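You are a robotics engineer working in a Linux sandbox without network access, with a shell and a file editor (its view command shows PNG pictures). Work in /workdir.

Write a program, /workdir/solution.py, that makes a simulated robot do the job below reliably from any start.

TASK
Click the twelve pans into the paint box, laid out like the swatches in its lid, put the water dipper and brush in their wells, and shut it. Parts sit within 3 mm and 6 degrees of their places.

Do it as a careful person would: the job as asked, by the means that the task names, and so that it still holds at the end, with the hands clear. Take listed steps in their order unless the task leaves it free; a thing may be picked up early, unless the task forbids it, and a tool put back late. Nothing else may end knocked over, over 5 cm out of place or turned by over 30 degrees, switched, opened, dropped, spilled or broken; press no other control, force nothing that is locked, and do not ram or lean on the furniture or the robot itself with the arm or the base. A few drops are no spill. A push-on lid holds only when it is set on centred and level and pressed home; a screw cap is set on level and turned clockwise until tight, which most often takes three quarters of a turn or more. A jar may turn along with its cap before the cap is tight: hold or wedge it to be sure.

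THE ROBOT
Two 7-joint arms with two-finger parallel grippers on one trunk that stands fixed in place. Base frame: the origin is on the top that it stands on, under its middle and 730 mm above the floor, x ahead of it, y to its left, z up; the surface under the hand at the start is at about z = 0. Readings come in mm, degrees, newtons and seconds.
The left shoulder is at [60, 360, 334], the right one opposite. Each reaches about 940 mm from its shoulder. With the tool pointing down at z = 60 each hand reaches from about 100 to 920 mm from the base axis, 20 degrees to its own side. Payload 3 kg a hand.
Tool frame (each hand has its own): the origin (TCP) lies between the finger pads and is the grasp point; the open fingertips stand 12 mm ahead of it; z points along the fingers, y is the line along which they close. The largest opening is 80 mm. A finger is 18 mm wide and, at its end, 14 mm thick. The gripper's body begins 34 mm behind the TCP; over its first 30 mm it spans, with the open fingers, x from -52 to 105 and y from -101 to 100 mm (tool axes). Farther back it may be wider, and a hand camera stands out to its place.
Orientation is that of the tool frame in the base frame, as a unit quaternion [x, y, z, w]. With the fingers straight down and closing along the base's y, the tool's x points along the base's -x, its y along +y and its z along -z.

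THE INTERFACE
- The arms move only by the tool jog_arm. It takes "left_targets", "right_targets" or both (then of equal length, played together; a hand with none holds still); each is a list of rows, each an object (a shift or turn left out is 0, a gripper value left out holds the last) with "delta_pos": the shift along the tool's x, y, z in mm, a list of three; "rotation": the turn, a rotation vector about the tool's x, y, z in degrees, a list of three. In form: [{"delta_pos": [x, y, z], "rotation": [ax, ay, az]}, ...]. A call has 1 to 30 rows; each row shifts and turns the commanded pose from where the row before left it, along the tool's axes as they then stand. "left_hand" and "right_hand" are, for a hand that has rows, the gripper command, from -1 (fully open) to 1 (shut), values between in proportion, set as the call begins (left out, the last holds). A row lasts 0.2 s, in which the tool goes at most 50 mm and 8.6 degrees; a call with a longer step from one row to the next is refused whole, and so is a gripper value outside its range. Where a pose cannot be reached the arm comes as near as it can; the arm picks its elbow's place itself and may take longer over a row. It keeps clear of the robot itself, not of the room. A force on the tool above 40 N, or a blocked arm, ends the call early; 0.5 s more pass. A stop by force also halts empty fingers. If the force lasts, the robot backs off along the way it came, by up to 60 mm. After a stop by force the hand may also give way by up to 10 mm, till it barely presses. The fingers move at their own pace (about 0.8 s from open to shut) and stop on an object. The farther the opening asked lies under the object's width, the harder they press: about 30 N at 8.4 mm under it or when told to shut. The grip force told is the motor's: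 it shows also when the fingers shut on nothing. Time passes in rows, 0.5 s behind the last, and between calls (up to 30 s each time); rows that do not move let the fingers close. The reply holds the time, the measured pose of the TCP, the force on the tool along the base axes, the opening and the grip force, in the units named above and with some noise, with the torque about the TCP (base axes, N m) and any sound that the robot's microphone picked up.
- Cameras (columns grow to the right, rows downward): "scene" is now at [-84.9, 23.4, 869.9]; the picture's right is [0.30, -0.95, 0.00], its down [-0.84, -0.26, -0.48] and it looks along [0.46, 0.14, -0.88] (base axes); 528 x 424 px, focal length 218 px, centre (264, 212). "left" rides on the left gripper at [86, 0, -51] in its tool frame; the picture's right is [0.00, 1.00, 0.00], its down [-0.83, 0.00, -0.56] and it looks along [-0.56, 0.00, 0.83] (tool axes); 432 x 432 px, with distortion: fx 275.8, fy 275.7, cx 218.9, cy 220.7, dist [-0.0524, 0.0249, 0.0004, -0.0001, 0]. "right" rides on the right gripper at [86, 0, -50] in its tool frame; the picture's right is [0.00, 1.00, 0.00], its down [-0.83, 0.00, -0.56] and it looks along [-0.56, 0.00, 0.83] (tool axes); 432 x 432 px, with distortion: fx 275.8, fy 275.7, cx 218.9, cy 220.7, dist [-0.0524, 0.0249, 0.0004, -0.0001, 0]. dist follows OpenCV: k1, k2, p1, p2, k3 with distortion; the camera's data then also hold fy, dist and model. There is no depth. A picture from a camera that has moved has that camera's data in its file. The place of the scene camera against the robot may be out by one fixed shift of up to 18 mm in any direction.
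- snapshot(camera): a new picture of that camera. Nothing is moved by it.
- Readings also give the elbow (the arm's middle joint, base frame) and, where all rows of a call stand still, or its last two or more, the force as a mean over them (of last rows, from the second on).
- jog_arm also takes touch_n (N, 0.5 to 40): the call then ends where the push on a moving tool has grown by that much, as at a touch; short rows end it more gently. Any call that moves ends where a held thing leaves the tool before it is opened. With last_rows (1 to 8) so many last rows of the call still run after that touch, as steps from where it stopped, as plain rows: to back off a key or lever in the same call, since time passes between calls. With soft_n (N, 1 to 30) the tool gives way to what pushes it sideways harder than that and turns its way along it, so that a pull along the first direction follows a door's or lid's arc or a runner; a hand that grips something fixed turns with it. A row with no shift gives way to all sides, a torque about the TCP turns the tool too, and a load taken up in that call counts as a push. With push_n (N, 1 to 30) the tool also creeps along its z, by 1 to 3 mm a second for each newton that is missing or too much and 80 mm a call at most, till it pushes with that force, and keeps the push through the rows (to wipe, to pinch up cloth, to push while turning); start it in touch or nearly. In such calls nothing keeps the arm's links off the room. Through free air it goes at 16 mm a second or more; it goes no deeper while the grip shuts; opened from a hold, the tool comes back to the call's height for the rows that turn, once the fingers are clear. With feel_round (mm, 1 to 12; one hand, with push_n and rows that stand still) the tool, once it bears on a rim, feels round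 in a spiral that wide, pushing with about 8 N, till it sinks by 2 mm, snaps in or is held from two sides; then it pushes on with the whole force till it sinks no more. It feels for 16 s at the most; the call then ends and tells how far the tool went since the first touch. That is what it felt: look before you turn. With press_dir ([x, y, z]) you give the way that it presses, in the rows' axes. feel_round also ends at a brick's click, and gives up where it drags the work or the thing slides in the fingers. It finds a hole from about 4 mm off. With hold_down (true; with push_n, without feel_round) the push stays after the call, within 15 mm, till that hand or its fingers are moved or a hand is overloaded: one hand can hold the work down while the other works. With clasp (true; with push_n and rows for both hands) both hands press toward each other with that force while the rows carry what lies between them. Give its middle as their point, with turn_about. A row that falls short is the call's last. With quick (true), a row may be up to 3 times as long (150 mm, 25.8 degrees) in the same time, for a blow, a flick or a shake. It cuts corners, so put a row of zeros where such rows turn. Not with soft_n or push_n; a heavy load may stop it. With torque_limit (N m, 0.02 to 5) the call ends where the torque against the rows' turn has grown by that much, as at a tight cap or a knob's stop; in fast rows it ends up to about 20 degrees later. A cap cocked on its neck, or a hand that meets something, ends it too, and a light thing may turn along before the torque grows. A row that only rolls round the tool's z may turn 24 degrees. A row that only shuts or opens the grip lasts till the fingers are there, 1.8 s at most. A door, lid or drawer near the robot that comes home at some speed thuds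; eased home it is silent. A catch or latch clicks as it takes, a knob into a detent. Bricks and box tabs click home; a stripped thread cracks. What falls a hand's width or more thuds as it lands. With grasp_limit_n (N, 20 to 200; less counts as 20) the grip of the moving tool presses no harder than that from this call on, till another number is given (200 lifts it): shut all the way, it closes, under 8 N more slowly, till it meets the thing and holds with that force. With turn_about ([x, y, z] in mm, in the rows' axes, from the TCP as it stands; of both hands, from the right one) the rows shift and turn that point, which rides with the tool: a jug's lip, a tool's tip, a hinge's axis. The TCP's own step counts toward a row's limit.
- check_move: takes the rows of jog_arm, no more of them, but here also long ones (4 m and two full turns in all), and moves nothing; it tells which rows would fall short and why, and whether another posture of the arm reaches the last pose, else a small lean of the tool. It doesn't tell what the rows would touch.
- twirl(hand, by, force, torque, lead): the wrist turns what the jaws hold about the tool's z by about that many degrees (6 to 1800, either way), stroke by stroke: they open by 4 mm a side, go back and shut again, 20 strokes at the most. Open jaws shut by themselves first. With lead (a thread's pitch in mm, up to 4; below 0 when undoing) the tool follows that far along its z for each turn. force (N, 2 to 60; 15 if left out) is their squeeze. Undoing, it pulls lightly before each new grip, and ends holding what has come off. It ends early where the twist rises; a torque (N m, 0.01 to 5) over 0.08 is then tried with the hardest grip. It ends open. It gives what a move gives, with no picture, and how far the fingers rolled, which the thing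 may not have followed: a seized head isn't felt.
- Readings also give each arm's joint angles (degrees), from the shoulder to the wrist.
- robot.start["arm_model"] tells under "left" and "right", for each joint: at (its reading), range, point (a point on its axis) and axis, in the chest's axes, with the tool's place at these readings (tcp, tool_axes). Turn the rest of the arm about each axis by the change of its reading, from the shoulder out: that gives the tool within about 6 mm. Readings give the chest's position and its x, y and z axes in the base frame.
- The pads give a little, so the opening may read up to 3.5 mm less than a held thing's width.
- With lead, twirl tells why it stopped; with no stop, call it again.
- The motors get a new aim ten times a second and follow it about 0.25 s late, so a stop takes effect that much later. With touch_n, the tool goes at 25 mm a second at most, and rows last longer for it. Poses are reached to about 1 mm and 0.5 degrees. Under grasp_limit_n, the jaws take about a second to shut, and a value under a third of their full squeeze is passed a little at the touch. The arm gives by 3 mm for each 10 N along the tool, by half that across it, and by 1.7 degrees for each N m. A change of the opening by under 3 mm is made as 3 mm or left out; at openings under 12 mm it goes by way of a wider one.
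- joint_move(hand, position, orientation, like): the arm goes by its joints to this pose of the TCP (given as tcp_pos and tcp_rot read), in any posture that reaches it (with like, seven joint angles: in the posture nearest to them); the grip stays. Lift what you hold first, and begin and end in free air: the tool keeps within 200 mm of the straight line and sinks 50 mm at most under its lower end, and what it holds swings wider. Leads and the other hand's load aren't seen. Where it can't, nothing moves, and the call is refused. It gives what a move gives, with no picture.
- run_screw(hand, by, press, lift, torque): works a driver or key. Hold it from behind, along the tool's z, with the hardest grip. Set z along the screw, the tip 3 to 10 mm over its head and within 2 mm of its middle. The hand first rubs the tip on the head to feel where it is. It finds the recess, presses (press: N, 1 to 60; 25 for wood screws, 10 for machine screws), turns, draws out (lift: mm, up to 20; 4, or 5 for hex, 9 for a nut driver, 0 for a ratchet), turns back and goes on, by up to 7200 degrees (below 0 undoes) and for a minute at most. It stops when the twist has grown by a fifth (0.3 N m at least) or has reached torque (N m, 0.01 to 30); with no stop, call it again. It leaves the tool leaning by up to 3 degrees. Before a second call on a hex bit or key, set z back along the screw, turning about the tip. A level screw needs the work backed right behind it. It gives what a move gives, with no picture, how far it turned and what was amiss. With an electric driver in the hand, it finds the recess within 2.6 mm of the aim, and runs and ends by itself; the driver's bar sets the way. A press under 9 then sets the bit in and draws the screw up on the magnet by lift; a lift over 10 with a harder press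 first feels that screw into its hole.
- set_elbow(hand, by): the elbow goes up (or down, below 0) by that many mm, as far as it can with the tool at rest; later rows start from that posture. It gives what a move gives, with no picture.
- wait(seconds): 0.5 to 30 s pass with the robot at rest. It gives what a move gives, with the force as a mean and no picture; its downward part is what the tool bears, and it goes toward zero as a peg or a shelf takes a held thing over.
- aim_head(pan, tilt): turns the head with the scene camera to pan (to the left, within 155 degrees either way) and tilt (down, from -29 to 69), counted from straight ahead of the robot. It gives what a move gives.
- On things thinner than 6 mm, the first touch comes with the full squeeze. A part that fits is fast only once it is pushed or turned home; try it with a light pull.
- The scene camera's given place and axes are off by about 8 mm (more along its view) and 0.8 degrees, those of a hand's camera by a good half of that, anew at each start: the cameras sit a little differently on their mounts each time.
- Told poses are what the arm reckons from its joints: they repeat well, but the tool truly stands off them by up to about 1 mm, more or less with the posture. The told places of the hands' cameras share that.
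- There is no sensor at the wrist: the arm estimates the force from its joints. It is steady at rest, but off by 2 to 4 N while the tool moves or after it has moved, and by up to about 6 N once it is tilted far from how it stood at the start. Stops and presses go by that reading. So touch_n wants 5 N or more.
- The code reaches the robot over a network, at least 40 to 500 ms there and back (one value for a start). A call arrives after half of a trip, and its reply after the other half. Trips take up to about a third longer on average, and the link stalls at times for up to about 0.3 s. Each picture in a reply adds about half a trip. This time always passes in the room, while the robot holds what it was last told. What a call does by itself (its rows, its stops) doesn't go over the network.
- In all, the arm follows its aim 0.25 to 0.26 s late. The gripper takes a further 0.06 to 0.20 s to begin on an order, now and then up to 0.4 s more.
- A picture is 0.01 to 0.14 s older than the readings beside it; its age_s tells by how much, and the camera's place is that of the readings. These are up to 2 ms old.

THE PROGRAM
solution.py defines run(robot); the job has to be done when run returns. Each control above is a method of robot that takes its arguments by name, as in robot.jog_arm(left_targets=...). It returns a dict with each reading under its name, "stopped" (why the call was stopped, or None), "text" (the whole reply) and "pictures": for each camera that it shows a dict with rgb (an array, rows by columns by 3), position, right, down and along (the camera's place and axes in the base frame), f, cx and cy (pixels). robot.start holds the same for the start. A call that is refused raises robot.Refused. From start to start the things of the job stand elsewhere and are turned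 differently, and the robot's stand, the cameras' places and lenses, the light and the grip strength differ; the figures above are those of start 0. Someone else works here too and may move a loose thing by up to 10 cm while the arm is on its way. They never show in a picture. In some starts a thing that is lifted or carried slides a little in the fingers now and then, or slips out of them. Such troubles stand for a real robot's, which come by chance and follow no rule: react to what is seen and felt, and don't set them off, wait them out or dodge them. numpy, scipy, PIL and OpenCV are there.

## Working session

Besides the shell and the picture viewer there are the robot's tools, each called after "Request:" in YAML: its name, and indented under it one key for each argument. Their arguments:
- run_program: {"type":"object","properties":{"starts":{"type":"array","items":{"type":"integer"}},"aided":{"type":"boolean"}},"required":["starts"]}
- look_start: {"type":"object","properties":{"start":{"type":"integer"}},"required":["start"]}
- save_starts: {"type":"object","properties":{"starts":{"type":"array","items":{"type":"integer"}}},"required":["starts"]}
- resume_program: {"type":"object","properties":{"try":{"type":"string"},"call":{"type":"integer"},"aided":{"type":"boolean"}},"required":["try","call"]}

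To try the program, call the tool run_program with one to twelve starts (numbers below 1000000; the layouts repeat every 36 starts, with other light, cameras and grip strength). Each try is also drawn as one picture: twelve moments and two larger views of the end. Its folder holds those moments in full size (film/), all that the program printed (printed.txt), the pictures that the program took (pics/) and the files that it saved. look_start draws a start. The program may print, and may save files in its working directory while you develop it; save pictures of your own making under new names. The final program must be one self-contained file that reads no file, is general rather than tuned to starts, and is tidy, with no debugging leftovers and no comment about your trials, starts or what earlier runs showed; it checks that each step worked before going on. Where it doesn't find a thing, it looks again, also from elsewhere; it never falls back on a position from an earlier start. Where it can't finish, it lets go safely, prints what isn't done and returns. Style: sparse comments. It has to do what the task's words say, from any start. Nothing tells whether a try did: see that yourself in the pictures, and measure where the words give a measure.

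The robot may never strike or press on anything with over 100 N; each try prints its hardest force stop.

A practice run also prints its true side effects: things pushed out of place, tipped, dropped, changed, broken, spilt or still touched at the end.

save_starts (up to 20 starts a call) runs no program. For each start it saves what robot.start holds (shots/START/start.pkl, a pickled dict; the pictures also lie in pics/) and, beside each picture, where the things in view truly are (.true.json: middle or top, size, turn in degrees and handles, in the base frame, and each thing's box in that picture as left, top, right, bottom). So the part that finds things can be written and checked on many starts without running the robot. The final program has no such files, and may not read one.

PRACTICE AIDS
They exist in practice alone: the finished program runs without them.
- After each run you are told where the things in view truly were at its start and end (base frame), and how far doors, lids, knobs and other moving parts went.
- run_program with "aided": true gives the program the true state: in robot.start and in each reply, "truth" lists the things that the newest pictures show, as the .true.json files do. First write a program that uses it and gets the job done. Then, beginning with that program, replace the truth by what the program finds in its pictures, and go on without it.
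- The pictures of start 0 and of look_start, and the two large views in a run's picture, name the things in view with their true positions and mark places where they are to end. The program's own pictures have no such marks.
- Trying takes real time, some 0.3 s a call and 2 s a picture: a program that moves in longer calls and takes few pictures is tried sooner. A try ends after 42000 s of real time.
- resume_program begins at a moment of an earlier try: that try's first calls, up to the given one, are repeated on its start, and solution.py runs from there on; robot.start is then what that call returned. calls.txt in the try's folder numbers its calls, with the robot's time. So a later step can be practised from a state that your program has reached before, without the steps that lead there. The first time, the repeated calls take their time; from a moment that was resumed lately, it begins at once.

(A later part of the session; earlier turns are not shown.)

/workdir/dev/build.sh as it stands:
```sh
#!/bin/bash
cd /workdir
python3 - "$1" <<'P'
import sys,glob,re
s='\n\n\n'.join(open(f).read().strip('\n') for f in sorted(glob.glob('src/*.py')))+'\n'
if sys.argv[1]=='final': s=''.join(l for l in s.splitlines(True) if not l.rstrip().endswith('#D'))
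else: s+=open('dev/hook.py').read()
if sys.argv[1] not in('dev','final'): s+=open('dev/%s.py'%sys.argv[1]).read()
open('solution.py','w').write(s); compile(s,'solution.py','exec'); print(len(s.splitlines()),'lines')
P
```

Request:
run_program:
  starts: [167,163,179,190,170,171]

```text
start 167: the program ran to its end; ended at 1056 s after 805 calls; force stops 0; side effects: none; picture: runs/037_start167/film.png
truly, at the start (base frame, mm): paint box middle [550.0, 150.0, 15.0], turned -180.0 degrees; water dipper middle [292.0, 15.0, 17.0], turned -137.0 degrees; watercolor brush middle [847.0, -10.0, 14.0], turned 21.0 degrees; yellow paint pan middle [484.0, 334.0, 7.0], turned -142.0 degrees; orange paint pan middle [205.0, 128.0, 15.0], turned -151.0 degrees; red paint pan middle [251.0, 179.0, 15.0], turned -66.0 degrees; pink paint pan middle [776.0, 308.0, 7.0], turned -101.0 degrees; purple paint pan middle [300.0, 266.0, 7.0], turned -88.0 degrees; blue paint pan middle [779.0, 206.0, 15.0], turned -94.0 degrees; teal paint pan middle [251.0, 337.0, 7.0], turned 111.0 degrees; green paint pan middle [566.0, 321.0, 7.0], turned -41.0 degrees; beige paint pan middle [893.0, 283.0, 7.0], turned -156.0 degrees; brown paint pan middle [790.0, 159.0, 15.0], turned -51.0 degrees; gray paint pan middle [907.0, 155.0, 15.0], turned -88.0 degrees; black paint pan middle [445.0, 274.0, 7.0], turned 58.0 degrees; paint box lid middle [550.0, 15.0, 46.0], turned to 150.0 degrees (shut 0.0, open 150.0)
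truly, at the end (base frame, mm): paint box middle [551.0, 150.0, 15.0], turned 180.0 degrees; water dipper middle [478.0, 128.0, 26.0], turned 121.0 degrees; watercolor brush middle [551.0, 199.0, 23.0], turned 180.0 degrees; yellow paint pan middle [629.0, 106.0, 24.0], turned 180.0 degrees; orange paint pan middle [605.0, 106.0, 24.0], turned 180.0 degrees; red paint pan middle [582.0, 106.0, 24.0], turned 0.0 degrees; pink paint pan middle [558.0, 106.0, 24.0], turned 180.0 degrees; purple paint pan middle [535.0, 106.0, 24.0], turned 180.0 degrees; blue paint pan middle [511.0, 106.0, 24.0], turned 180.0 degrees; teal paint pan middle [629.0, 156.0, 24.0], turned 180.0 degrees; green paint pan middle [605.0, 156.0, 24.0], turned 0.0 degrees; beige paint pan middle [582.0, 156.0, 24.0], turned 0.0 degrees; brown paint pan middle [558.0, 156.0, 24.0], turned 0.0 degrees; gray paint pan middle [535.0, 156.0, 24.0], turned 180.0 degrees; black paint pan middle [511.0, 156.0, 24.0], turned 0.0 degrees; paint box lid middle [551.0, 151.0, 35.0], turned to -0.0 degrees (shut 0.0, open 150.0)
truly, parts that move: paint box lid turns from 0 (shut) to 150 (open) degrees: 150 at the start, -0 to 150 on the way, -0 at the end
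Trying again: the pan does not lie as it did.
The paint box is filled and shut.
cpu 83 s, wall 911 s, 806 calls, 108 pictures

start 163: the program ran to its end; ended at 1144 s after 789 calls; force stops 0; side effects: none; picture: runs/037_start163/film.png
truly, at the start (base frame, mm): paint box middle [550.0, 150.0, 15.0], turned -180.0 degrees; water dipper middle [246.0, 21.0, 17.0], turned 143.0 degrees; watercolor brush middle [761.0, 84.0, 14.0], turned -151.0 degrees; yellow paint pan middle [421.0, 148.0, 15.0], turned -151.0 degrees; orange paint pan middle [235.0, 147.0, 15.0], turned -35.0 degrees; red paint pan middle [329.0, 381.0, 7.0], turned -75.0 degrees; pink paint pan middle [575.0, 384.0, 7.0], turned -43.0 degrees; purple paint pan middle [330.0, 204.0, 15.0], turned 102.0 degrees; blue paint pan middle [554.0, 280.0, 7.0], turned -35.0 degrees; teal paint pan middle [211.0, 195.0, 15.0], turned 137.0 degrees; green paint pan middle [754.0, 200.0, 15.0], turned 91.0 degrees; beige paint pan middle [926.0, 246.0, 10.0], turned 68.0 degrees; brown paint pan middle [658.0, 279.0, 7.0], turned 137.0 degrees; gray paint pan middle [836.0, 236.0, 11.0], turned -47.0 degrees; black paint pan middle [480.0, 273.0, 7.0], turned -170.0 degrees; paint box lid middle [550.0, 15.0, 46.0], turned to 150.0 degrees (shut 0.0, open 150.0)
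truly, at the end (base frame, mm): paint box middle [551.0, 150.0, 15.0], turned 180.0 degrees; water dipper middle [478.0, 128.0, 26.0], turned 52.0 degrees; watercolor brush middle [552.0, 199.0, 23.0], turned -180.0 degrees; yellow paint pan middle [629.0, 106.0, 24.0], turned 180.0 degrees; orange paint pan middle [605.0, 106.0, 24.0], turned 0.0 degrees; red paint pan middle [582.0, 106.0, 24.0], turned 0.0 degrees; pink paint pan middle [558.0, 106.0, 24.0], turned 179.0 degrees; purple paint pan middle [535.0, 106.0, 24.0], turned 180.0 degrees; blue paint pan middle [511.0, 106.0, 24.0], turned -179.0 degrees; teal paint pan middle [629.0, 156.0, 24.0], turned 180.0 degrees; green paint pan middle [605.0, 156.0, 24.0], turned 0.0 degrees; beige paint pan middle [582.0, 156.0, 24.0], turned -180.0 degrees; brown paint pan middle [558.0, 156.0, 24.0], turned 179.0 degrees; gray paint pan middle [535.0, 156.0, 24.0], turned 180.0 degrees; black paint pan middle [511.0, 156.0, 24.0], turned 180.0 degrees; paint box lid middle [551.0, 151.0, 35.0], turned to -0.0 degrees (shut 0.0, open 150.0)
truly, parts that move: paint box lid turns from 0 (shut) to 150 (open) degrees: 150 at the start, -0 to 150 on the way, -0 at the end
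Trying again: the part slipped out of the fingers.
The paint box is filled and shut.
cpu 78 s, wall 967 s, 790 calls, 102 pictures

start 179: the program ran to its end; ended at 1231 s after 840 calls; force stops 0; side effects: none; picture: runs/037_start179/film.png
truly, at the start (base frame, mm): paint box middle [550.0, 150.0, 15.0], turned 180.0 degrees; water dipper middle [323.0, -12.0, 17.0], turned 96.0 degrees; watercolor brush middle [862.0, -14.0, 14.0], turned -130.0 degrees; yellow paint pan middle [357.0, 120.0, 15.0], turned -151.0 degrees; orange paint pan middle [306.0, 194.0, 15.0], turned 178.0 degrees; red paint pan middle [216.0, 164.0, 15.0], turned -131.0 degrees; pink paint pan middle [752.0, 233.0, 12.0], turned -137.0 degrees; purple paint pan middle [218.0, 256.0, 7.0], turned 108.0 degrees; blue paint pan middle [562.0, 370.0, 7.0], turned -89.0 degrees; teal paint pan middle [268.0, 267.0, 7.0], turned 98.0 degrees; green paint pan middle [762.0, 289.0, 7.0], turned 157.0 degrees; beige paint pan middle [917.0, 153.0, 15.0], turned 74.0 degrees; brown paint pan middle [603.0, 291.0, 7.0], turned 103.0 degrees; gray paint pan middle [889.0, 103.0, 15.0], turned 109.0 degrees; black paint pan middle [419.0, 145.0, 15.0], turned 175.0 degrees; paint box lid middle [550.0, 15.0, 46.0], turned to 150.0 degrees (shut 0.0, open 150.0)
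truly, at the end (base frame, mm): paint box middle [551.0, 150.0, 15.0], turned -180.0 degrees; water dipper middle [478.0, 128.0, 26.0], turned 6.0 degrees; watercolor brush middle [551.0, 199.0, 23.0], turned 180.0 degrees; yellow paint pan middle [629.0, 106.0, 24.0], turned 180.0 degrees; orange paint pan middle [606.0, 106.0, 24.0], turned 180.0 degrees; red paint pan middle [582.0, 106.0, 24.0], turned -180.0 degrees; pink paint pan middle [559.0, 106.0, 24.0], turned 0.0 degrees; purple paint pan middle [535.0, 106.0, 24.0], turned -180.0 degrees; blue paint pan middle [512.0, 106.0, 24.0], turned -180.0 degrees; teal paint pan middle [629.0, 156.0, 24.0], turned 180.0 degrees; green paint pan middle [606.0, 156.0, 24.0], turned 180.0 degrees; beige paint pan middle [582.0, 156.0, 24.0], turned -180.0 degrees; brown paint pan middle [559.0, 156.0, 24.0], turned -180.0 degrees; gray paint pan middle [535.0, 156.0, 24.0], turned 0.0 degrees; black paint pan middle [512.0, 156.0, 24.0], turned 180.0 degrees; paint box lid middle [551.0, 151.0, 35.0], turned to -0.0 degrees (shut 0.0, open 150.0)
truly, parts that move: paint box lid turns from 0 (shut) to 150 (open) degrees: 150 at the start, -0 to 150 on the way, -0 at the end
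Trying again: the part slipped out of the fingers.
Trying again: the pan does not lie as it did.
Trying again: the part slipped out of the fingers.
The paint box is filled and shut.
cpu 187 s, wall 1125 s, 841 calls, 107 pictures

start 190: the program ran to its end; ended at 1259 s after 721 calls; force stops 0; side effects: none; picture: runs/037_start190/film.png
truly, at the start (base frame, mm): paint box middle [550.0, 100.0, 15.0], turned -180.0 degrees; water dipper middle [179.0, 49.0, 17.0], turned -125.0 degrees; watercolor brush middle [799.0, -68.0, 14.0], turned 118.0 degrees; yellow paint pan middle [462.0, 247.0, 7.0], turned -89.0 degrees; orange paint pan middle [307.0, 154.0, 15.0], turned 135.0 degrees; red paint pan middle [175.0, 277.0, 7.0], turned -138.0 degrees; pink paint pan middle [699.0, 280.0, 7.0], turned -123.0 degrees; purple paint pan middle [284.0, 106.0, 15.0], turned 130.0 degrees; blue paint pan middle [735.0, 80.0, 15.0], turned -15.0 degrees; teal paint pan middle [207.0, 109.0, 15.0], turned -5.0 degrees; green paint pan middle [622.0, 224.0, 7.0], turned -94.0 degrees; beige paint pan middle [890.0, 72.0, 15.0], turned -154.0 degrees; brown paint pan middle [781.0, 154.0, 15.0], turned -84.0 degrees; gray paint pan middle [898.0, 262.0, 7.0], turned 67.0 degrees; black paint pan middle [401.0, 236.0, 7.0], turned -29.0 degrees; paint box lid middle [550.0, -35.0, 46.0], turned to 150.0 degrees (shut 0.0, open 150.0)
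truly, at the end (base frame, mm): paint box middle [551.0, 100.0, 15.0], turned -180.0 degrees; water dipper middle [477.0, 78.0, 26.0], turned 145.0 degrees; watercolor brush middle [551.0, 149.0, 23.0], turned -180.0 degrees; yellow paint pan middle [629.0, 56.0, 24.0], turned 0.0 degrees; orange paint pan middle [606.0, 56.0, 24.0], turned 180.0 degrees; red paint pan middle [582.0, 56.0, 24.0], turned 0.0 degrees; pink paint pan middle [559.0, 56.0, 24.0], turned -180.0 degrees; purple paint pan middle [535.0, 56.0, 24.0], turned -180.0 degrees; blue paint pan middle [512.0, 56.0, 24.0], turned 0.0 degrees; teal paint pan middle [629.0, 106.0, 24.0], turned 0.0 degrees; green paint pan middle [606.0, 106.0, 24.0], turned -180.0 degrees; beige paint pan middle [582.0, 106.0, 24.0], turned 0.0 degrees; brown paint pan middle [559.0, 106.0, 24.0], turned -180.0 degrees; gray paint pan middle [535.0, 106.0, 24.0], turned 0.0 degrees; black paint pan middle [512.0, 106.0, 24.0], turned 0.0 degrees; paint box lid middle [551.0, 100.0, 35.0], turned to -0.0 degrees (shut 0.0, open 150.0)
truly, parts that move: paint box lid turns from 0 (shut) to 150 (open) degrees: 150 at the start, -0 to 150 on the way, -0 at the end
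Trying again: the part slipped out of the fingers.
The paint box is filled and shut.
cpu 105 s, wall 1074 s, 722 calls, 92 pictures

start 170: the program ran to its end; ended at 1161 s after 713 calls; force stops 0; side effects: none; picture: runs/037_start170/film.png
truly, at the start (base frame, mm): paint box middle [550.0, 150.0, 15.0], turned -180.0 degrees; water dipper middle [323.0, 16.0, 17.0], turned 93.0 degrees; watercolor brush middle [846.0, 25.0, 14.0], turned -35.0 degrees; yellow paint pan middle [387.0, 110.0, 15.0], turned -174.0 degrees; orange paint pan middle [300.0, 298.0, 7.0], turned -175.0 degrees; red paint pan middle [184.0, 176.0, 15.0], turned 5.0 degrees; pink paint pan middle [581.0, 272.0, 7.0], turned 36.0 degrees; purple paint pan middle [235.0, 317.0, 7.0], turned 123.0 degrees; blue paint pan middle [755.0, 194.0, 15.0], turned -81.0 degrees; teal paint pan middle [327.0, 151.0, 15.0], turned -47.0 degrees; green paint pan middle [687.0, 215.0, 15.0], turned 7.0 degrees; beige paint pan middle [818.0, 131.0, 15.0], turned -122.0 degrees; brown paint pan middle [662.0, 356.0, 7.0], turned -119.0 degrees; gray paint pan middle [919.0, 177.0, 15.0], turned 140.0 degrees; black paint pan middle [499.0, 313.0, 7.0], turned 60.0 degrees; paint box lid middle [550.0, 15.0, 46.0], turned to 150.0 degrees (shut 0.0, open 150.0)
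truly, at the end (base frame, mm): paint box middle [551.0, 150.0, 15.0], turned 180.0 degrees; water dipper middle [478.0, 127.0, 26.0], turned -28.0 degrees; watercolor brush middle [550.0, 198.0, 23.0], turned -180.0 degrees; yellow paint pan middle [629.0, 105.0, 24.0], turned 180.0 degrees; orange paint pan middle [605.0, 105.0, 24.0], turned 180.0 degrees; red paint pan middle [582.0, 105.0, 24.0], turned 0.0 degrees; pink paint pan middle [558.0, 106.0, 24.0], turned 0.0 degrees; purple paint pan middle [535.0, 106.0, 24.0], turned 180.0 degrees; blue paint pan middle [511.0, 106.0, 24.0], turned 180.0 degrees; teal paint pan middle [629.0, 155.0, 24.0], turned 0.0 degrees; green paint pan middle [606.0, 155.0, 24.0], turned 0.0 degrees; beige paint pan middle [582.0, 155.0, 24.0], turned 180.0 degrees; brown paint pan middle [559.0, 156.0, 24.0], turned 179.0 degrees; gray paint pan middle [535.0, 156.0, 24.0], turned 0.0 degrees; black paint pan middle [512.0, 156.0, 24.0], turned -1.0 degrees; paint box lid middle [551.0, 150.0, 35.0], turned to -0.0 degrees (shut 0.0, open 150.0)
truly, parts that move: paint box lid turns from 0 (shut) to 150 (open) degrees: 150 at the start, -0 to 150 on the way, -0 at the end
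Trying again: the fingers missed a pan.
The paint box is filled and shut.
cpu 61 s, wall 966 s, 714 calls, 88 pictures

start 171: the program ran to its end; ended at 931 s after 690 calls; force stops 0; side effects: none; picture: runs/037_start171/film.png
truly, at the start (base frame, mm): paint box middle [450.0, 100.0, 15.0], turned -180.0 degrees; water dipper middle [160.0, -27.0, 17.0], turned -134.0 degrees; watercolor brush middle [678.0, -69.0, 14.0], turned 77.0 degrees; yellow paint pan middle [367.0, 296.0, 7.0], turned -74.0 degrees; orange paint pan middle [71.0, 103.0, 15.0], turned 159.0 degrees; red paint pan middle [204.0, 300.0, 7.0], turned 96.0 degrees; pink paint pan middle [642.0, 300.0, 7.0], turned 7.0 degrees; purple paint pan middle [188.0, 246.0, 7.0], turned 11.0 degrees; blue paint pan middle [435.0, 312.0, 7.0], turned -29.0 degrees; teal paint pan middle [122.0, 110.0, 15.0], turned -52.0 degrees; green paint pan middle [509.0, 244.0, 7.0], turned -64.0 degrees; beige paint pan middle [626.0, 52.0, 15.0], turned 21.0 degrees; brown paint pan middle [442.0, 234.0, 7.0], turned -148.0 degrees; gray paint pan middle [758.0, 230.0, 7.0], turned -27.0 degrees; black paint pan middle [256.0, 54.0, 15.0], turned 32.0 degrees; paint box lid middle [450.0, -35.0, 46.0], turned to 150.0 degrees (shut 0.0, open 150.0)
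truly, at the end (base frame, mm): paint box middle [451.0, 100.0, 15.0], turned 180.0 degrees; water dipper middle [377.0, 78.0, 26.0], turned -65.0 degrees; watercolor brush middle [451.0, 149.0, 23.0], turned 180.0 degrees; yellow paint pan middle [529.0, 56.0, 24.0], turned 0.0 degrees; orange paint pan middle [505.0, 56.0, 24.0], turned 180.0 degrees; red paint pan middle [482.0, 56.0, 24.0], turned -180.0 degrees; pink paint pan middle [458.0, 56.0, 24.0], turned 0.0 degrees; purple paint pan middle [435.0, 56.0, 24.0], turned 0.0 degrees; blue paint pan middle [411.0, 56.0, 24.0], turned -179.0 degrees; teal paint pan middle [529.0, 106.0, 24.0], turned 0.0 degrees; green paint pan middle [505.0, 106.0, 24.0], turned 0.0 degrees; beige paint pan middle [482.0, 106.0, 24.0], turned 0.0 degrees; brown paint pan middle [458.0, 106.0, 24.0], turned 180.0 degrees; gray paint pan middle [435.0, 106.0, 24.0], turned 0.0 degrees; black paint pan middle [411.0, 106.0, 24.0], turned 0.0 degrees; paint box lid middle [451.0, 101.0, 35.0], turned to -0.0 degrees (shut 0.0, open 150.0)
truly, parts that move: paint box lid turns from 0 (shut) to 150 (open) degrees: 150 at the start, -0 to 150 on the way, -0 at the end
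Trying again: the part slipped out of the fingers.
The paint box is filled and shut.
cpu 71 s, wall 813 s, 691 calls, 86 pictures
```

```bash
cd /workdir && grep -E "\[9[12][0-9]\.[0-9 ]+ 24[0-9]\." runs/037_start163/notes.txt | cut -c1-110 | head -8; dev/build.sh final && python3 dev/lint.py | tail -1; grep -nE "note\(|open\(|truth|pickle|imwrite" solution.py; grep -n "#" solution.py
```

```text
[49]   place pan [926.09 245.84   9.48] tilt 90 ev 32 m 0.30 1 0
[49]   place dipper [921.39 242.44  16.96] tilt 90 ev 36 m 0.49 1 0
[82]   place dipper [922.64 244.43  16.97] tilt 90 ev 53 m 0.13 2 1
[82]   place pan [925.88 245.63   9.63] tilt 90 ev 102 m 0.58 2 0
[443]   place pan [925.97 245.74   9.57] tilt 90 ev 147 m 0.59 1 2
[541]   place pan [925.96 245.67   9.43] tilt 90 ev 206 m 0.56 1 3
[541] STOW pan 8 0.00 [925.96 245.67   9.43] 1 t 767.60
[548]   hover [ 0.16  0.04 -0.1  -0.3  -0.06 -0.01] 0.61 [926.03 245.74   9.27]
1979 lines
longest 116
45:# Geometry
218:# The arm
526:# Pictures
706:# The box
807:# The parts
810:# evidence grows with the length of edge that is borne out; match is the share on the worst side
1057:# The scene
1399:# Grasps
1663:# The job
```

Request:
run_program:
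  starts: [172,173,174,175,176,177,178,180,181,182,191,194]

```text
start 172: the program ran to its end; ended at 1038 s after 790 calls; force stops 0; side effects: none; picture: runs/038_start172/film.png
truly, at the start (base frame, mm): paint box middle [550.0, 100.0, 15.0], turned -180.0 degrees; water dipper middle [251.0, -40.0, 17.0], turned -147.0 degrees; watercolor brush middle [799.0, -85.0, 14.0], turned -89.0 degrees; yellow paint pan middle [468.0, 219.0, 7.0], turned 110.0 degrees; orange paint pan middle [182.0, 169.0, 15.0], turned -47.0 degrees; red paint pan middle [279.0, 242.0, 7.0], turned -170.0 degrees; pink paint pan middle [681.0, 119.0, 15.0], turned -71.0 degrees; blue paint pan middle [553.0, 257.0, 7.0], turned -75.0 degrees; green paint pan middle [655.0, 223.0, 7.0], turned -160.0 degrees; beige paint pan middle [849.0, 197.0, 10.0], turned -158.0 degrees; brown paint pan middle [741.0, 253.0, 7.0], turned 146.0 degrees; gray paint pan middle [712.0, 53.0, 15.0], turned 43.0 degrees; paint box lid middle [550.0, -35.0, 46.0], turned to 150.0 degrees (shut 0.0, open 150.0); green project board middle [550.0, 10.0, 4.0], turned -180.0 degrees; paint box leaflet middle [542.0, -295.0, 133.0], turned 180.0 degrees
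truly, at the end (base frame, mm): paint box middle [551.0, 100.0, 15.0], turned -180.0 degrees; water dipper middle [478.0, 78.0, 26.0], turned 125.0 degrees; watercolor brush middle [551.0, 148.0, 23.0], turned -180.0 degrees; yellow paint pan middle [629.0, 56.0, 24.0], turned -180.0 degrees; orange paint pan middle [606.0, 56.0, 24.0], turned 0.0 degrees; red paint pan middle [582.0, 56.0, 24.0], turned -180.0 degrees; pink paint pan middle [559.0, 56.0, 24.0], turned -180.0 degrees; purple paint pan middle [535.0, 56.0, 24.0], turned 0.0 degrees; blue paint pan middle [512.0, 56.0, 24.0], turned 180.0 degrees; teal paint pan middle [629.0, 106.0, 24.0], turned 180.0 degrees; green paint pan middle [605.0, 106.0, 24.0], turned -180.0 degrees; beige paint pan middle [582.0, 106.0, 24.0], turned 0.0 degrees; brown paint pan middle [558.0, 106.0, 24.0], turned -180.0 degrees; gray paint pan middle [535.0, 106.0, 24.0], turned 0.0 degrees; black paint pan middle [511.0, 106.0, 24.0], turned 0.0 degrees; paint box lid middle [551.0, 101.0, 35.0], turned to -0.0 degrees (shut 0.0, open 150.0)
truly, parts that move: paint box lid turns from 0 (shut) to 150 (open) degrees: 150 at the start, -0 to 150 on the way, -0 at the end
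The paint box is filled and shut.

start 173: the program ran to its end; ended at 1092 s after 723 calls; force stops 0; side effects: none; picture: runs/038_start173/film.png
truly, at the start (base frame, mm): paint box middle [450.0, 100.0, 15.0], turned 180.0 degrees; water dipper middle [187.0, -87.0, 17.0], turned 157.0 degrees; watercolor brush middle [667.0, -79.0, 14.0], turned 152.0 degrees; yellow paint pan middle [420.0, 209.0, 7.0], turned -173.0 degrees; orange paint pan middle [233.0, 296.0, 7.0], turned 57.0 degrees; red paint pan middle [108.0, 63.0, 15.0], turned -98.0 degrees; pink paint pan middle [552.0, 304.0, 7.0], turned 45.0 degrees; purple paint pan middle [167.0, 124.0, 15.0], turned 69.0 degrees; blue paint pan middle [656.0, 181.0, 12.0], turned -115.0 degrees; teal paint pan middle [97.0, 147.0, 15.0], turned 30.0 degrees; green paint pan middle [695.0, 110.0, 15.0], turned -134.0 degrees; beige paint pan middle [761.0, 223.0, 7.0], turned -85.0 degrees; brown paint pan middle [583.0, 215.0, 7.0], turned 100.0 degrees; gray paint pan middle [748.0, 58.0, 15.0], turned 134.0 degrees; black paint pan middle [372.0, 279.0, 7.0], turned 112.0 degrees; paint box lid middle [450.0, -35.0, 46.0], turned to 150.0 degrees (shut 0.0, open 150.0)
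truly, at the end (base frame, mm): paint box middle [451.0, 100.0, 15.0], turned -180.0 degrees; water dipper middle [378.0, 78.0, 26.0], turned 128.0 degrees; watercolor brush middle [450.0, 149.0, 23.0], turned -180.0 degrees; yellow paint pan middle [529.0, 56.0, 24.0], turned 180.0 degrees; orange paint pan middle [505.0, 56.0, 24.0], turned 0.0 degrees; red paint pan middle [482.0, 56.0, 24.0], turned -1.0 degrees; pink paint pan middle [458.0, 56.0, 24.0], turned 0.0 degrees; purple paint pan middle [435.0, 56.0, 24.0], turned 179.0 degrees; blue paint pan middle [411.0, 56.0, 24.0], turned -180.0 degrees; teal paint pan middle [529.0, 106.0, 24.0], turned 0.0 degrees; green paint pan middle [505.0, 106.0, 24.0], turned -180.0 degrees; beige paint pan middle [482.0, 106.0, 24.0], turned -180.0 degrees; brown paint pan middle [458.0, 106.0, 24.0], turned -180.0 degrees; gray paint pan middle [435.0, 106.0, 24.0], turned 180.0 degrees; black paint pan middle [411.0, 106.0, 24.0], turned -1.0 degrees; paint box lid middle [451.0, 101.0, 35.0], turned to -0.0 degrees (shut 0.0, open 150.0)
truly, parts that move: paint box lid turns from 0 (shut) to 150 (open) degrees: 150 at the start, -0 to 150 on the way, -0 at the end
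The paint box is filled and shut.

start 174: the program ran to its end; ended at 1023 s after 736 calls; force stops 0; side effects: none; picture: runs/038_start174/film.png
truly, at the start (base frame, mm): paint box middle [529.0, 149.0, 15.0], turned -168.0 degrees; water dipper middle [280.0, 30.0, 17.0], turned 46.0 degrees; watercolor brush middle [810.0, 0.0, 14.0], turned -176.0 degrees; yellow paint pan middle [455.0, 300.0, 7.0], turned 35.0 degrees; orange paint pan middle [330.0, 366.0, 7.0], turned -164.0 degrees; red paint pan middle [272.0, 142.0, 15.0], turned -150.0 degrees; pink paint pan middle [680.0, 142.0, 15.0], turned 176.0 degrees; purple paint pan middle [246.0, 205.0, 15.0], turned 25.0 degrees; blue paint pan middle [783.0, 136.0, 15.0], turned 150.0 degrees; teal paint pan middle [200.0, 144.0, 15.0], turned -100.0 degrees; green paint pan middle [749.0, 378.0, 7.0], turned 100.0 degrees; beige paint pan middle [834.0, 373.0, 7.0], turned -112.0 degrees; brown paint pan middle [652.0, 357.0, 7.0], turned 127.0 degrees; gray paint pan middle [898.0, 164.0, 15.0], turned -154.0 degrees; black paint pan middle [504.0, 271.0, 7.0], turned -97.0 degrees; paint box lid middle [558.0, 17.0, 46.0], turned to 150.0 degrees (shut 0.0, open 150.0)
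truly, at the end (base frame, mm): paint box middle [530.0, 149.0, 15.0], turned -168.0 degrees; water dipper middle [464.0, 112.0, 26.0], turned -34.0 degrees; watercolor brush middle [519.0, 197.0, 23.0], turned -168.0 degrees; yellow paint pan middle [615.0, 122.0, 24.0], turned 12.0 degrees; orange paint pan middle [592.0, 117.0, 24.0], turned -167.0 degrees; red paint pan middle [569.0, 112.0, 24.0], turned -168.0 degrees; pink paint pan middle [547.0, 107.0, 24.0], turned -167.0 degrees; purple paint pan middle [524.0, 102.0, 24.0], turned 13.0 degrees; blue paint pan middle [501.0, 97.0, 24.0], turned 12.0 degrees; teal paint pan middle [605.0, 171.0, 24.0], turned 12.0 degrees; green paint pan middle [582.0, 166.0, 24.0], turned 13.0 degrees; beige paint pan middle [559.0, 161.0, 24.0], turned -168.0 degrees; brown paint pan middle [536.0, 156.0, 24.0], turned -167.0 degrees; gray paint pan middle [513.0, 151.0, 24.0], turned -167.0 degrees; black paint pan middle [490.0, 146.0, 24.0], turned -166.0 degrees; paint box lid middle [530.0, 150.0, 35.0], turned to -0.0 degrees (shut 0.0, open 150.0)
truly, parts that move: paint box lid turns from 0 (shut) to 150 (open) degrees: 150 at the start, -0 to 150 on the way, -0 at the end
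The paint box is filled and shut.

start 175: the program ran to its end; ended at 965 s after 741 calls; force stops 0; side effects: none; picture: runs/038_start175/film.png
truly, at the start (base frame, mm): paint box middle [550.0, 100.0, 15.0], turned -180.0 degrees; water dipper middle [264.0, -8.0, 17.0], turned -84.0 degrees; watercolor brush middle [794.0, -79.0, 14.0], turned 119.0 degrees; yellow paint pan middle [404.0, 159.0, 15.0], turned 146.0 degrees; orange paint pan middle [237.0, 293.0, 7.0], turned -162.0 degrees; red paint pan middle [270.0, 141.0, 15.0], turned -22.0 degrees; pink paint pan middle [750.0, 145.0, 15.0], turned 46.0 degrees; purple paint pan middle [275.0, 56.0, 15.0], turned 2.0 degrees; blue paint pan middle [688.0, 158.0, 15.0], turned 165.0 degrees; teal paint pan middle [292.0, 272.0, 7.0], turned 144.0 degrees; green paint pan middle [797.0, 215.0, 7.0], turned 131.0 degrees; beige paint pan middle [900.0, 170.0, 15.0], turned 8.0 degrees; brown paint pan middle [713.0, 91.0, 15.0], turned 170.0 degrees; gray paint pan middle [861.0, 112.0, 15.0], turned 39.0 degrees; black paint pan middle [163.0, 69.0, 12.0], turned -141.0 degrees; paint box lid middle [550.0, -35.0, 46.0], turned to 150.0 degrees (shut 0.0, open 150.0)
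truly, at the end (base frame, mm): paint box middle [551.0, 100.0, 15.0], turned -180.0 degrees; water dipper middle [477.0, 78.0, 26.0], turned -157.0 degrees; watercolor brush middle [551.0, 149.0, 23.0], turned -180.0 degrees; yellow paint pan middle [629.0, 56.0, 24.0], turned -180.0 degrees; orange paint pan middle [605.0, 56.0, 24.0], turned 180.0 degrees; red paint pan middle [582.0, 56.0, 24.0], turned 0.0 degrees; pink paint pan middle [558.0, 56.0, 24.0], turned 0.0 degrees; purple paint pan middle [535.0, 56.0, 24.0], turned 0.0 degrees; blue paint pan middle [511.0, 56.0, 24.0], turned 180.0 degrees; teal paint pan middle [629.0, 106.0, 24.0], turned 180.0 degrees; green paint pan middle [605.0, 106.0, 24.0], turned -180.0 degrees; beige paint pan middle [582.0, 106.0, 24.0], turned -180.0 degrees; brown paint pan middle [558.0, 106.0, 24.0], turned -180.0 degrees; gray paint pan middle [535.0, 106.0, 24.0], turned 0.0 degrees; black paint pan middle [511.0, 106.0, 24.0], turned -180.0 degrees; paint box lid middle [551.0, 101.0, 35.0], turned to -0.0 degrees (shut 0.0, open 150.0)
truly, parts that move: paint box lid turns from 0 (shut) to 150 (open) degrees: 150 at the start, -0 to 150 on the way, -0 at the end
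The paint box is filled and shut.

start 176: the program ran to its end; ended at 1170 s after 765 calls; force stops 0; side effects: none; picture: runs/038_start176/film.png
truly, at the start (base frame, mm): paint box middle [556.0, 66.0, 15.0], turned 148.0 degrees; water dipper middle [265.0, -58.0, 17.0], turned -170.0 degrees; watercolor brush middle [782.0, -45.0, 14.0], turned -127.0 degrees; yellow paint pan middle [406.0, 236.0, 7.0], turned 0.0 degrees; orange paint pan middle [245.0, 339.0, 7.0], turned 60.0 degrees; red paint pan middle [276.0, 240.0, 7.0], turned -70.0 degrees; pink paint pan middle [704.0, 93.0, 15.0], turned 16.0 degrees; purple paint pan middle [325.0, 78.0, 15.0], turned 164.0 degrees; blue paint pan middle [683.0, 339.0, 7.0], turned 106.0 degrees; teal paint pan middle [232.0, 73.0, 15.0], turned -122.0 degrees; green paint pan middle [678.0, 258.0, 7.0], turned -29.0 degrees; beige paint pan middle [836.0, 133.0, 15.0], turned 78.0 degrees; brown paint pan middle [616.0, 226.0, 7.0], turned -106.0 degrees; gray paint pan middle [881.0, 173.0, 15.0], turned 163.0 degrees; paint box lid middle [484.0, -48.0, 46.0], turned to 150.0 degrees (shut 0.0, open 150.0); paint box leaflet middle [583.0, -308.0, 133.0], turned -174.0 degrees
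truly, at the end (base frame, mm): paint box middle [557.0, 65.0, 15.0], turned 148.0 degrees; water dipper middle [484.0, 85.0, 26.0], turned 95.0 degrees; watercolor brush middle [583.0, 106.0, 23.0], turned 148.0 degrees; yellow paint pan middle [599.0, -13.0, 24.0], turned -32.0 degrees; orange paint pan middle [580.0, -1.0, 24.0], turned -32.0 degrees; red paint pan middle [560.0, 12.0, 24.0], turned -32.0 degrees; pink paint pan middle [540.0, 24.0, 24.0], turned -32.0 degrees; purple paint pan middle [520.0, 37.0, 24.0], turned 148.0 degrees; blue paint pan middle [500.0, 49.0, 24.0], turned -32.0 degrees; teal paint pan middle [626.0, 29.0, 24.0], turned -32.0 degrees; green paint pan middle [606.0, 41.0, 24.0], turned -32.0 degrees; beige paint pan middle [586.0, 54.0, 24.0], turned -32.0 degrees; brown paint pan middle [566.0, 66.0, 24.0], turned -32.0 degrees; gray paint pan middle [547.0, 79.0, 24.0], turned -32.0 degrees; black paint pan middle [527.0, 92.0, 24.0], turned 148.0 degrees; paint box lid middle [557.0, 66.0, 35.0], turned to -0.0 degrees (shut 0.0, open 150.0)
truly, parts that move: paint box lid turns from 0 (shut) to 150 (open) degrees: 150 at the start, -0 to 150 on the way, -0 at the end
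Trying again: the part slipped out of the fingers.
The paint box is filled and shut.

start 177: the program ran to its end; ended at 903 s after 714 calls; force stops 0; side effects: none; picture: runs/038_start177/film.png
truly, at the start (base frame, mm): paint box middle [439.0, 187.0, 14.0], turned -167.0 degrees; water dipper middle [171.0, -6.0, 17.0], turned -114.0 degrees; watercolor brush middle [662.0, -53.0, 14.0], turned 135.0 degrees; yellow paint pan middle [341.0, 61.0, 15.0], turned 179.0 degrees; orange paint pan middle [210.0, 250.0, 7.0], turned -66.0 degrees; red paint pan middle [141.0, 208.0, 7.0], turned -106.0 degrees; pink paint pan middle [639.0, 94.0, 15.0], turned -94.0 degrees; purple paint pan middle [74.0, 146.0, 15.0], turned 176.0 degrees; blue paint pan middle [606.0, 131.0, 15.0], turned 108.0 degrees; teal paint pan middle [209.0, 168.0, 15.0], turned 127.0 degrees; green paint pan middle [576.0, 224.0, 7.0], turned 177.0 degrees; beige paint pan middle [759.0, 165.0, 15.0], turned -34.0 degrees; brown paint pan middle [551.0, 311.0, 7.0], turned -109.0 degrees; gray paint pan middle [718.0, 331.0, 7.0], turned -49.0 degrees; black paint pan middle [290.0, 78.0, 15.0], turned 173.0 degrees; paint box lid middle [469.0, 56.0, 47.0], turned to 150.0 degrees (shut 0.0, open 150.0)
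truly, at the end (base frame, mm): paint box middle [440.0, 187.0, 13.0], turned -167.0 degrees; water dipper middle [374.0, 151.0, 26.0], turned 141.0 degrees; watercolor brush middle [428.0, 235.0, 17.0], turned -167.0 degrees; yellow paint pan middle [526.0, 163.0, 24.0], turned -167.0 degrees; orange paint pan middle [503.0, 157.0, 24.0], turned 13.0 degrees; red paint pan middle [480.0, 152.0, 24.0], turned 13.0 degrees; pink paint pan middle [457.0, 147.0, 25.0], turned -167.0 degrees; purple paint pan middle [434.0, 141.0, 25.0], turned -167.0 degrees; blue paint pan middle [411.0, 136.0, 26.0], turned 14.0 degrees; teal paint pan middle [515.0, 211.0, 20.0], turned -166.0 degrees; green paint pan middle [492.0, 206.0, 20.0], turned -168.0 degrees; beige paint pan middle [469.0, 201.0, 21.0], turned 13.0 degrees; brown paint pan middle [446.0, 195.0, 21.0], turned -167.0 degrees; gray paint pan middle [423.0, 190.0, 21.0], turned -167.0 degrees; black paint pan middle [400.0, 185.0, 22.0], turned -167.0 degrees; paint box lid middle [440.0, 189.0, 33.0], turned to -0.0 degrees (shut 0.0, open 150.0)
truly, parts that move: paint box lid turns from 0 (shut) to 150 (open) degrees: 150 at the start, -0 to 150 on the way, -0 at the end
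The paint box is filled and shut.

start 178: the program ran to its end; ended at 942 s after 739 calls; force stops 0; side effects: none; picture: runs/038_start178/film.png
truly, at the start (base frame, mm): paint box middle [450.0, 100.0, 15.0], turned 180.0 degrees; water dipper middle [165.0, -9.0, 17.0], turned 100.0 degrees; watercolor brush middle [782.0, -24.0, 14.0], turned 80.0 degrees; yellow paint pan middle [361.0, 247.0, 7.0], turned -90.0 degrees; orange paint pan middle [88.0, 140.0, 15.0], turned -36.0 degrees; red paint pan middle [145.0, 218.0, 7.0], turned 13.0 degrees; pink paint pan middle [623.0, 295.0, 7.0], turned 42.0 degrees; purple paint pan middle [94.0, 77.0, 15.0], turned 36.0 degrees; blue paint pan middle [635.0, 84.0, 15.0], turned -134.0 degrees; teal paint pan middle [207.0, 92.0, 15.0], turned -25.0 degrees; green paint pan middle [666.0, 152.0, 15.0], turned 97.0 degrees; beige paint pan middle [769.0, 189.0, 11.0], turned -162.0 degrees; brown paint pan middle [580.0, 228.0, 7.0], turned 37.0 degrees; gray paint pan middle [803.0, 104.0, 15.0], turned 6.0 degrees; black paint pan middle [307.0, 63.0, 15.0], turned 158.0 degrees; paint box lid middle [450.0, -35.0, 46.0], turned to 150.0 degrees (shut 0.0, open 150.0)
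truly, at the end (base frame, mm): paint box middle [451.0, 100.0, 15.0], turned -180.0 degrees; water dipper middle [377.0, 78.0, 26.0], turned -17.0 degrees; watercolor brush middle [450.0, 149.0, 23.0], turned 180.0 degrees; yellow paint pan middle [529.0, 56.0, 24.0], turned 0.0 degrees; orange paint pan middle [505.0, 56.0, 24.0], turned 0.0 degrees; red paint pan middle [482.0, 56.0, 24.0], turned 0.0 degrees; pink paint pan middle [458.0, 56.0, 24.0], turned 0.0 degrees; purple paint pan middle [435.0, 56.0, 24.0], turned 0.0 degrees; blue paint pan middle [411.0, 56.0, 24.0], turned 180.0 degrees; teal paint pan middle [529.0, 106.0, 24.0], turned 0.0 degrees; green paint pan middle [505.0, 106.0, 24.0], turned -180.0 degrees; beige paint pan middle [482.0, 106.0, 24.0], turned 180.0 degrees; brown paint pan middle [458.0, 106.0, 24.0], turned 0.0 degrees; gray paint pan middle [435.0, 106.0, 24.0], turned 0.0 degrees; black paint pan middle [411.0, 106.0, 24.0], turned -180.0 degrees; paint box lid middle [451.0, 101.0, 35.0], turned to -0.0 degrees (shut 0.0, open 150.0)
truly, parts that move: paint box lid turns from 0 (shut) to 150 (open) degrees: 150 at the start, -0 to 150 on the way, -0 at the end
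Trying again: the part slipped out of the fingers.
The paint box is filled and shut.

start 180: the program ran to its end; ended at 1102 s after 820 calls; force stops 0; side effects: none; picture: runs/038_start180/film.png
truly, at the start (base frame, mm): paint box middle [441.0, 216.0, 12.0], turned 39.0 degrees; water dipper middle [148.0, -27.0, 17.0], turned 91.0 degrees; watercolor brush middle [724.0, -17.0, 14.0], turned 162.0 degrees; yellow paint pan middle [290.0, 146.0, 15.0], turned 162.0 degrees; orange paint pan middle [199.0, 102.0, 15.0], turned 10.0 degrees; red paint pan middle [222.0, 334.0, 7.0], turned -132.0 degrees; pink paint pan middle [603.0, 298.0, 7.0], turned -158.0 degrees; purple paint pan middle [85.0, 193.0, 10.0], turned -91.0 degrees; blue paint pan middle [627.0, 251.0, 7.0], turned 180.0 degrees; teal paint pan middle [113.0, 97.0, 15.0], turned -111.0 degrees; green paint pan middle [615.0, 198.0, 7.0], turned 86.0 degrees; beige paint pan middle [812.0, 299.0, 7.0], turned 156.0 degrees; brown paint pan middle [625.0, 151.0, 15.0], turned -27.0 degrees; gray paint pan middle [725.0, 311.0, 7.0], turned -67.0 degrees; black paint pan middle [476.0, 56.0, 15.0], turned -20.0 degrees; green project board middle [450.0, 10.0, 4.0], turned -180.0 degrees
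truly, at the end (base frame, mm): paint box middle [492.0, 170.0, 13.0], turned 36.0 degrees; water dipper middle [539.0, 231.0, 20.0], turned -158.0 degrees; watercolor brush middle [522.0, 132.0, 23.0], turned 36.0 degrees; yellow paint pan middle [403.0, 160.0, 22.0], turned 36.0 degrees; orange paint pan middle [422.0, 174.0, 22.0], turned -144.0 degrees; red paint pan middle [441.0, 188.0, 21.0], turned -145.0 degrees; pink paint pan middle [460.0, 201.0, 20.0], turned -142.0 degrees; purple paint pan middle [479.0, 215.0, 19.0], turned 36.0 degrees; blue paint pan middle [498.0, 229.0, 18.0], turned -145.0 degrees; teal paint pan middle [432.0, 120.0, 25.0], turned -144.0 degrees; green paint pan middle [451.0, 134.0, 24.0], turned 36.0 degrees; beige paint pan middle [470.0, 147.0, 23.0], turned 36.0 degrees; brown paint pan middle [489.0, 161.0, 22.0], turned 36.0 degrees; gray paint pan middle [508.0, 175.0, 21.0], turned -144.0 degrees; black paint pan middle [527.0, 189.0, 21.0], turned 36.0 degrees; paint box lid middle [493.0, 170.0, 33.0], turned to -0.0 degrees (shut 0.0, open 150.0)
truly, parts that move: paint box lid turns from 0 (shut) to 150 (open) degrees: 150 at the start, -0 to 150 on the way, -0 at the end
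Trying again: no way to take hold of a pan.
Trying again: no way to take hold of a pan.
Trying again: a pan had to be freed first.
Trying again: a pan had to be freed first.
The paint box is filled and shut.

start 181: the program ran to its end; ended at 961 s after 737 calls; force stops 0; side effects: none; picture: runs/038_start181/film.png
truly, at the start (base frame, mm): paint box middle [450.0, 100.0, 15.0], turned 180.0 degrees; water dipper middle [214.0, -91.0, 17.0], turned -175.0 degrees; watercolor brush middle [706.0, -66.0, 14.0], turned -63.0 degrees; yellow paint pan middle [270.0, 62.0, 15.0], turned 132.0 degrees; orange paint pan middle [208.0, 65.0, 15.0], turned 60.0 degrees; red paint pan middle [115.0, 235.0, 7.0], turned 46.0 degrees; pink paint pan middle [681.0, 74.0, 15.0], turned 130.0 degrees; purple paint pan middle [64.0, 57.0, 13.0], turned -106.0 degrees; blue paint pan middle [554.0, 249.0, 7.0], turned -30.0 degrees; teal paint pan middle [115.0, 101.0, 15.0], turned -157.0 degrees; green paint pan middle [575.0, 184.0, 12.0], turned -167.0 degrees; beige paint pan middle [761.0, 96.0, 15.0], turned 92.0 degrees; brown paint pan middle [660.0, 225.0, 7.0], turned 162.0 degrees; gray paint pan middle [767.0, 161.0, 15.0], turned -139.0 degrees; black paint pan middle [404.0, 242.0, 7.0], turned 100.0 degrees; paint box leaflet middle [423.0, -272.0, 133.0], turned -177.0 degrees
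truly, at the end (base frame, mm): paint box middle [451.0, 100.0, 15.0], turned 180.0 degrees; water dipper middle [377.0, 78.0, 26.0], turned 107.0 degrees; watercolor brush middle [450.0, 149.0, 23.0], turned 180.0 degrees; yellow paint pan middle [529.0, 56.0, 24.0], turned 180.0 degrees; orange paint pan middle [505.0, 56.0, 24.0], turned 180.0 degrees; red paint pan middle [482.0, 56.0, 24.0], turned -179.0 degrees; pink paint pan middle [458.0, 56.0, 24.0], turned 180.0 degrees; purple paint pan middle [435.0, 56.0, 24.0], turned -180.0 degrees; blue paint pan middle [411.0, 56.0, 24.0], turned 180.0 degrees; teal paint pan middle [529.0, 106.0, 24.0], turned 180.0 degrees; green paint pan middle [505.0, 106.0, 24.0], turned 180.0 degrees; beige paint pan middle [482.0, 106.0, 24.0], turned 0.0 degrees; brown paint pan middle [458.0, 106.0, 24.0], turned 179.0 degrees; gray paint pan middle [435.0, 106.0, 24.0], turned -180.0 degrees; black paint pan middle [411.0, 106.0, 24.0], turned 0.0 degrees; paint box lid middle [451.0, 101.0, 35.0], turned to -0.0 degrees (shut 0.0, open 150.0)
truly, parts that move: paint box lid turns from 0 (shut) to 150 (open) degrees: 150 at the start, -0 to 150 on the way, -0 at the end
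The paint box is filled and shut.

start 182: the program ran to its end; ended at 938 s after 734 calls; force stops 0; side effects: none; picture: runs/038_start182/film.png
truly, at the start (base frame, mm): paint box middle [574.0, 199.0, 12.0], turned -6.0 degrees; water dipper middle [293.0, -14.0, 17.0], turned 149.0 degrees; watercolor brush middle [862.0, -39.0, 14.0], turned 28.0 degrees; yellow paint pan middle [612.0, 53.0, 15.0], turned -137.0 degrees; orange paint pan middle [244.0, 278.0, 7.0], turned -160.0 degrees; red paint pan middle [240.0, 50.0, 15.0], turned -37.0 degrees; pink paint pan middle [691.0, 88.0, 15.0], turned -145.0 degrees; purple paint pan middle [174.0, 153.0, 15.0], turned 63.0 degrees; blue paint pan middle [712.0, 307.0, 7.0], turned -160.0 degrees; teal paint pan middle [284.0, 146.0, 15.0], turned -169.0 degrees; green paint pan middle [720.0, 179.0, 13.0], turned 154.0 degrees; beige paint pan middle [851.0, 236.0, 7.0], turned -77.0 degrees; brown paint pan middle [762.0, 90.0, 15.0], turned -71.0 degrees; gray paint pan middle [897.0, 93.0, 15.0], turned -119.0 degrees; black paint pan middle [427.0, 240.0, 7.0], turned 86.0 degrees; paint box lid middle [588.0, 335.0, 34.0], turned to 150.0 degrees (shut 0.0, open 150.0)
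truly, at the end (base frame, mm): paint box middle [577.0, 199.0, 12.0], turned -6.0 degrees; water dipper middle [652.0, 214.0, 22.0], turned -158.0 degrees; watercolor brush middle [573.0, 151.0, 24.0], turned -5.0 degrees; yellow paint pan middle [504.0, 251.0, 17.0], turned 174.0 degrees; orange paint pan middle [527.0, 249.0, 17.0], turned 174.0 degrees; red paint pan middle [550.0, 246.0, 17.0], turned -6.0 degrees; pink paint pan middle [574.0, 244.0, 17.0], turned 174.0 degrees; purple paint pan middle [597.0, 241.0, 18.0], turned 174.0 degrees; blue paint pan middle [621.0, 239.0, 18.0], turned 174.0 degrees; teal paint pan middle [499.0, 201.0, 21.0], turned 174.0 degrees; green paint pan middle [522.0, 199.0, 21.0], turned 174.0 degrees; beige paint pan middle [545.0, 197.0, 21.0], turned 174.0 degrees; brown paint pan middle [569.0, 194.0, 21.0], turned -6.0 degrees; gray paint pan middle [592.0, 192.0, 21.0], turned -6.0 degrees; black paint pan middle [616.0, 190.0, 22.0], turned 174.0 degrees; paint box lid middle [577.0, 199.0, 32.0], turned to -0.0 degrees (shut 0.0, open 150.0)
truly, parts that move: paint box lid turns from 0 (shut) to 150 (open) degrees: 150 at the start, -0 to 150 on the way, -0 at the end
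The paint box is filled and shut.

start 191: the program ran to its end; ended at 1238 s after 766 calls; force stops 0; side effects: none; picture: runs/038_start191/film.png
truly, at the start (base frame, mm): paint box middle [450.0, 100.0, 15.0], turned -180.0 degrees; water dipper middle [162.0, -44.0, 17.0], turned 66.0 degrees; watercolor brush middle [685.0, -54.0, 14.0], turned 134.0 degrees; yellow paint pan middle [310.0, 161.0, 15.0], turned 148.0 degrees; orange paint pan middle [106.0, 83.0, 15.0], turned 35.0 degrees; red paint pan middle [205.0, 306.0, 7.0], turned -11.0 degrees; pink paint pan middle [438.0, 231.0, 7.0], turned 174.0 degrees; purple paint pan middle [202.0, 219.0, 7.0], turned 124.0 degrees; blue paint pan middle [693.0, 251.0, 7.0], turned -16.0 degrees; teal paint pan middle [56.0, 134.0, 10.0], turned -47.0 degrees; green paint pan middle [672.0, 115.0, 15.0], turned 71.0 degrees; beige paint pan middle [771.0, 258.0, 7.0], turned -87.0 degrees; brown paint pan middle [571.0, 250.0, 7.0], turned 82.0 degrees; gray paint pan middle [658.0, 52.0, 15.0], turned 21.0 degrees; black paint pan middle [337.0, 231.0, 7.0], turned -3.0 degrees; paint box lid middle [450.0, -35.0, 46.0], turned to 150.0 degrees (shut 0.0, open 150.0)
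truly, at the end (base frame, mm): paint box middle [451.0, 100.0, 15.0], turned -180.0 degrees; water dipper middle [377.0, 78.0, 26.0], turned -38.0 degrees; watercolor brush middle [450.0, 148.0, 23.0], turned -180.0 degrees; yellow paint pan middle [529.0, 56.0, 24.0], turned -180.0 degrees; orange paint pan middle [505.0, 56.0, 24.0], turned 0.0 degrees; red paint pan middle [482.0, 56.0, 24.0], turned 0.0 degrees; pink paint pan middle [458.0, 56.0, 24.0], turned -180.0 degrees; purple paint pan middle [435.0, 56.0, 24.0], turned 180.0 degrees; blue paint pan middle [411.0, 56.0, 24.0], turned 0.0 degrees; teal paint pan middle [529.0, 106.0, 24.0], turned 0.0 degrees; green paint pan middle [505.0, 106.0, 24.0], turned 0.0 degrees; beige paint pan middle [482.0, 106.0, 24.0], turned -180.0 degrees; brown paint pan middle [458.0, 106.0, 24.0], turned 0.0 degrees; gray paint pan middle [435.0, 106.0, 24.0], turned 0.0 degrees; black paint pan middle [411.0, 106.0, 24.0], turned 0.0 degrees; paint box lid middle [451.0, 101.0, 35.0], turned to -0.0 degrees (shut 0.0, open 150.0)
truly, parts that move: paint box lid turns from 0 (shut) to 150 (open) degrees: 150 at the start, -0 to 150 on the way, -0 at the end
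The paint box is filled and shut.

start 194: the program ran to its end; ended at 884 s after 699 calls; force stops 0; side effects: none; picture: runs/038_start194/film.png
truly, at the start (base frame, mm): paint box middle [566.0, 133.0, 15.0], turned 9.0 degrees; water dipper middle [267.0, -21.0, 17.0], turned -155.0 degrees; watercolor brush middle [865.0, -46.0, 14.0], turned 63.0 degrees; yellow paint pan middle [393.0, 98.0, 15.0], turned 36.0 degrees; orange paint pan middle [328.0, 142.0, 15.0], turned -122.0 degrees; red paint pan middle [225.0, 131.0, 15.0], turned -26.0 degrees; pink paint pan middle [703.0, 146.0, 15.0], turned -172.0 degrees; purple paint pan middle [218.0, 261.0, 7.0], turned -158.0 degrees; blue paint pan middle [722.0, 83.0, 15.0], turned 171.0 degrees; teal paint pan middle [180.0, 60.0, 15.0], turned -164.0 degrees; green paint pan middle [781.0, 102.0, 15.0], turned 86.0 degrees; beige paint pan middle [906.0, 119.0, 15.0], turned -16.0 degrees; brown paint pan middle [670.0, 304.0, 7.0], turned 38.0 degrees; gray paint pan middle [813.0, 211.0, 7.0], turned -83.0 degrees; black paint pan middle [342.0, 59.0, 15.0], turned 180.0 degrees; paint box lid middle [545.0, 267.0, 44.0], turned to 150.0 degrees (shut 0.0, open 150.0)
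truly, at the end (base frame, mm): paint box middle [568.0, 132.0, 15.0], turned 9.0 degrees; water dipper middle [636.0, 166.0, 26.0], turned -55.0 degrees; watercolor brush middle [577.0, 85.0, 23.0], turned 10.0 degrees; yellow paint pan middle [484.0, 163.0, 24.0], turned 9.0 degrees; orange paint pan middle [507.0, 167.0, 24.0], turned -171.0 degrees; red paint pan middle [530.0, 171.0, 24.0], turned 9.0 degrees; pink paint pan middle [553.0, 175.0, 24.0], turned -171.0 degrees; purple paint pan middle [576.0, 178.0, 24.0], turned -171.0 degrees; blue paint pan middle [600.0, 182.0, 24.0], turned -171.0 degrees; teal paint pan middle [492.0, 114.0, 24.0], turned -171.0 degrees; green paint pan middle [515.0, 118.0, 24.0], turned 9.0 degrees; beige paint pan middle [538.0, 122.0, 24.0], turned 10.0 degrees; brown paint pan middle [561.0, 125.0, 24.0], turned 9.0 degrees; gray paint pan middle [584.0, 129.0, 24.0], turned -171.0 degrees; black paint pan middle [608.0, 133.0, 24.0], turned -171.0 degrees; paint box lid middle [568.0, 132.0, 35.0], turned to -0.0 degrees (shut 0.0, open 150.0)
truly, parts that move: paint box lid turns from 0 (shut) to 150 (open) degrees: 150 at the start, -0 to 150 on the way, -0 at the end
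The paint box is filled and shut.
```

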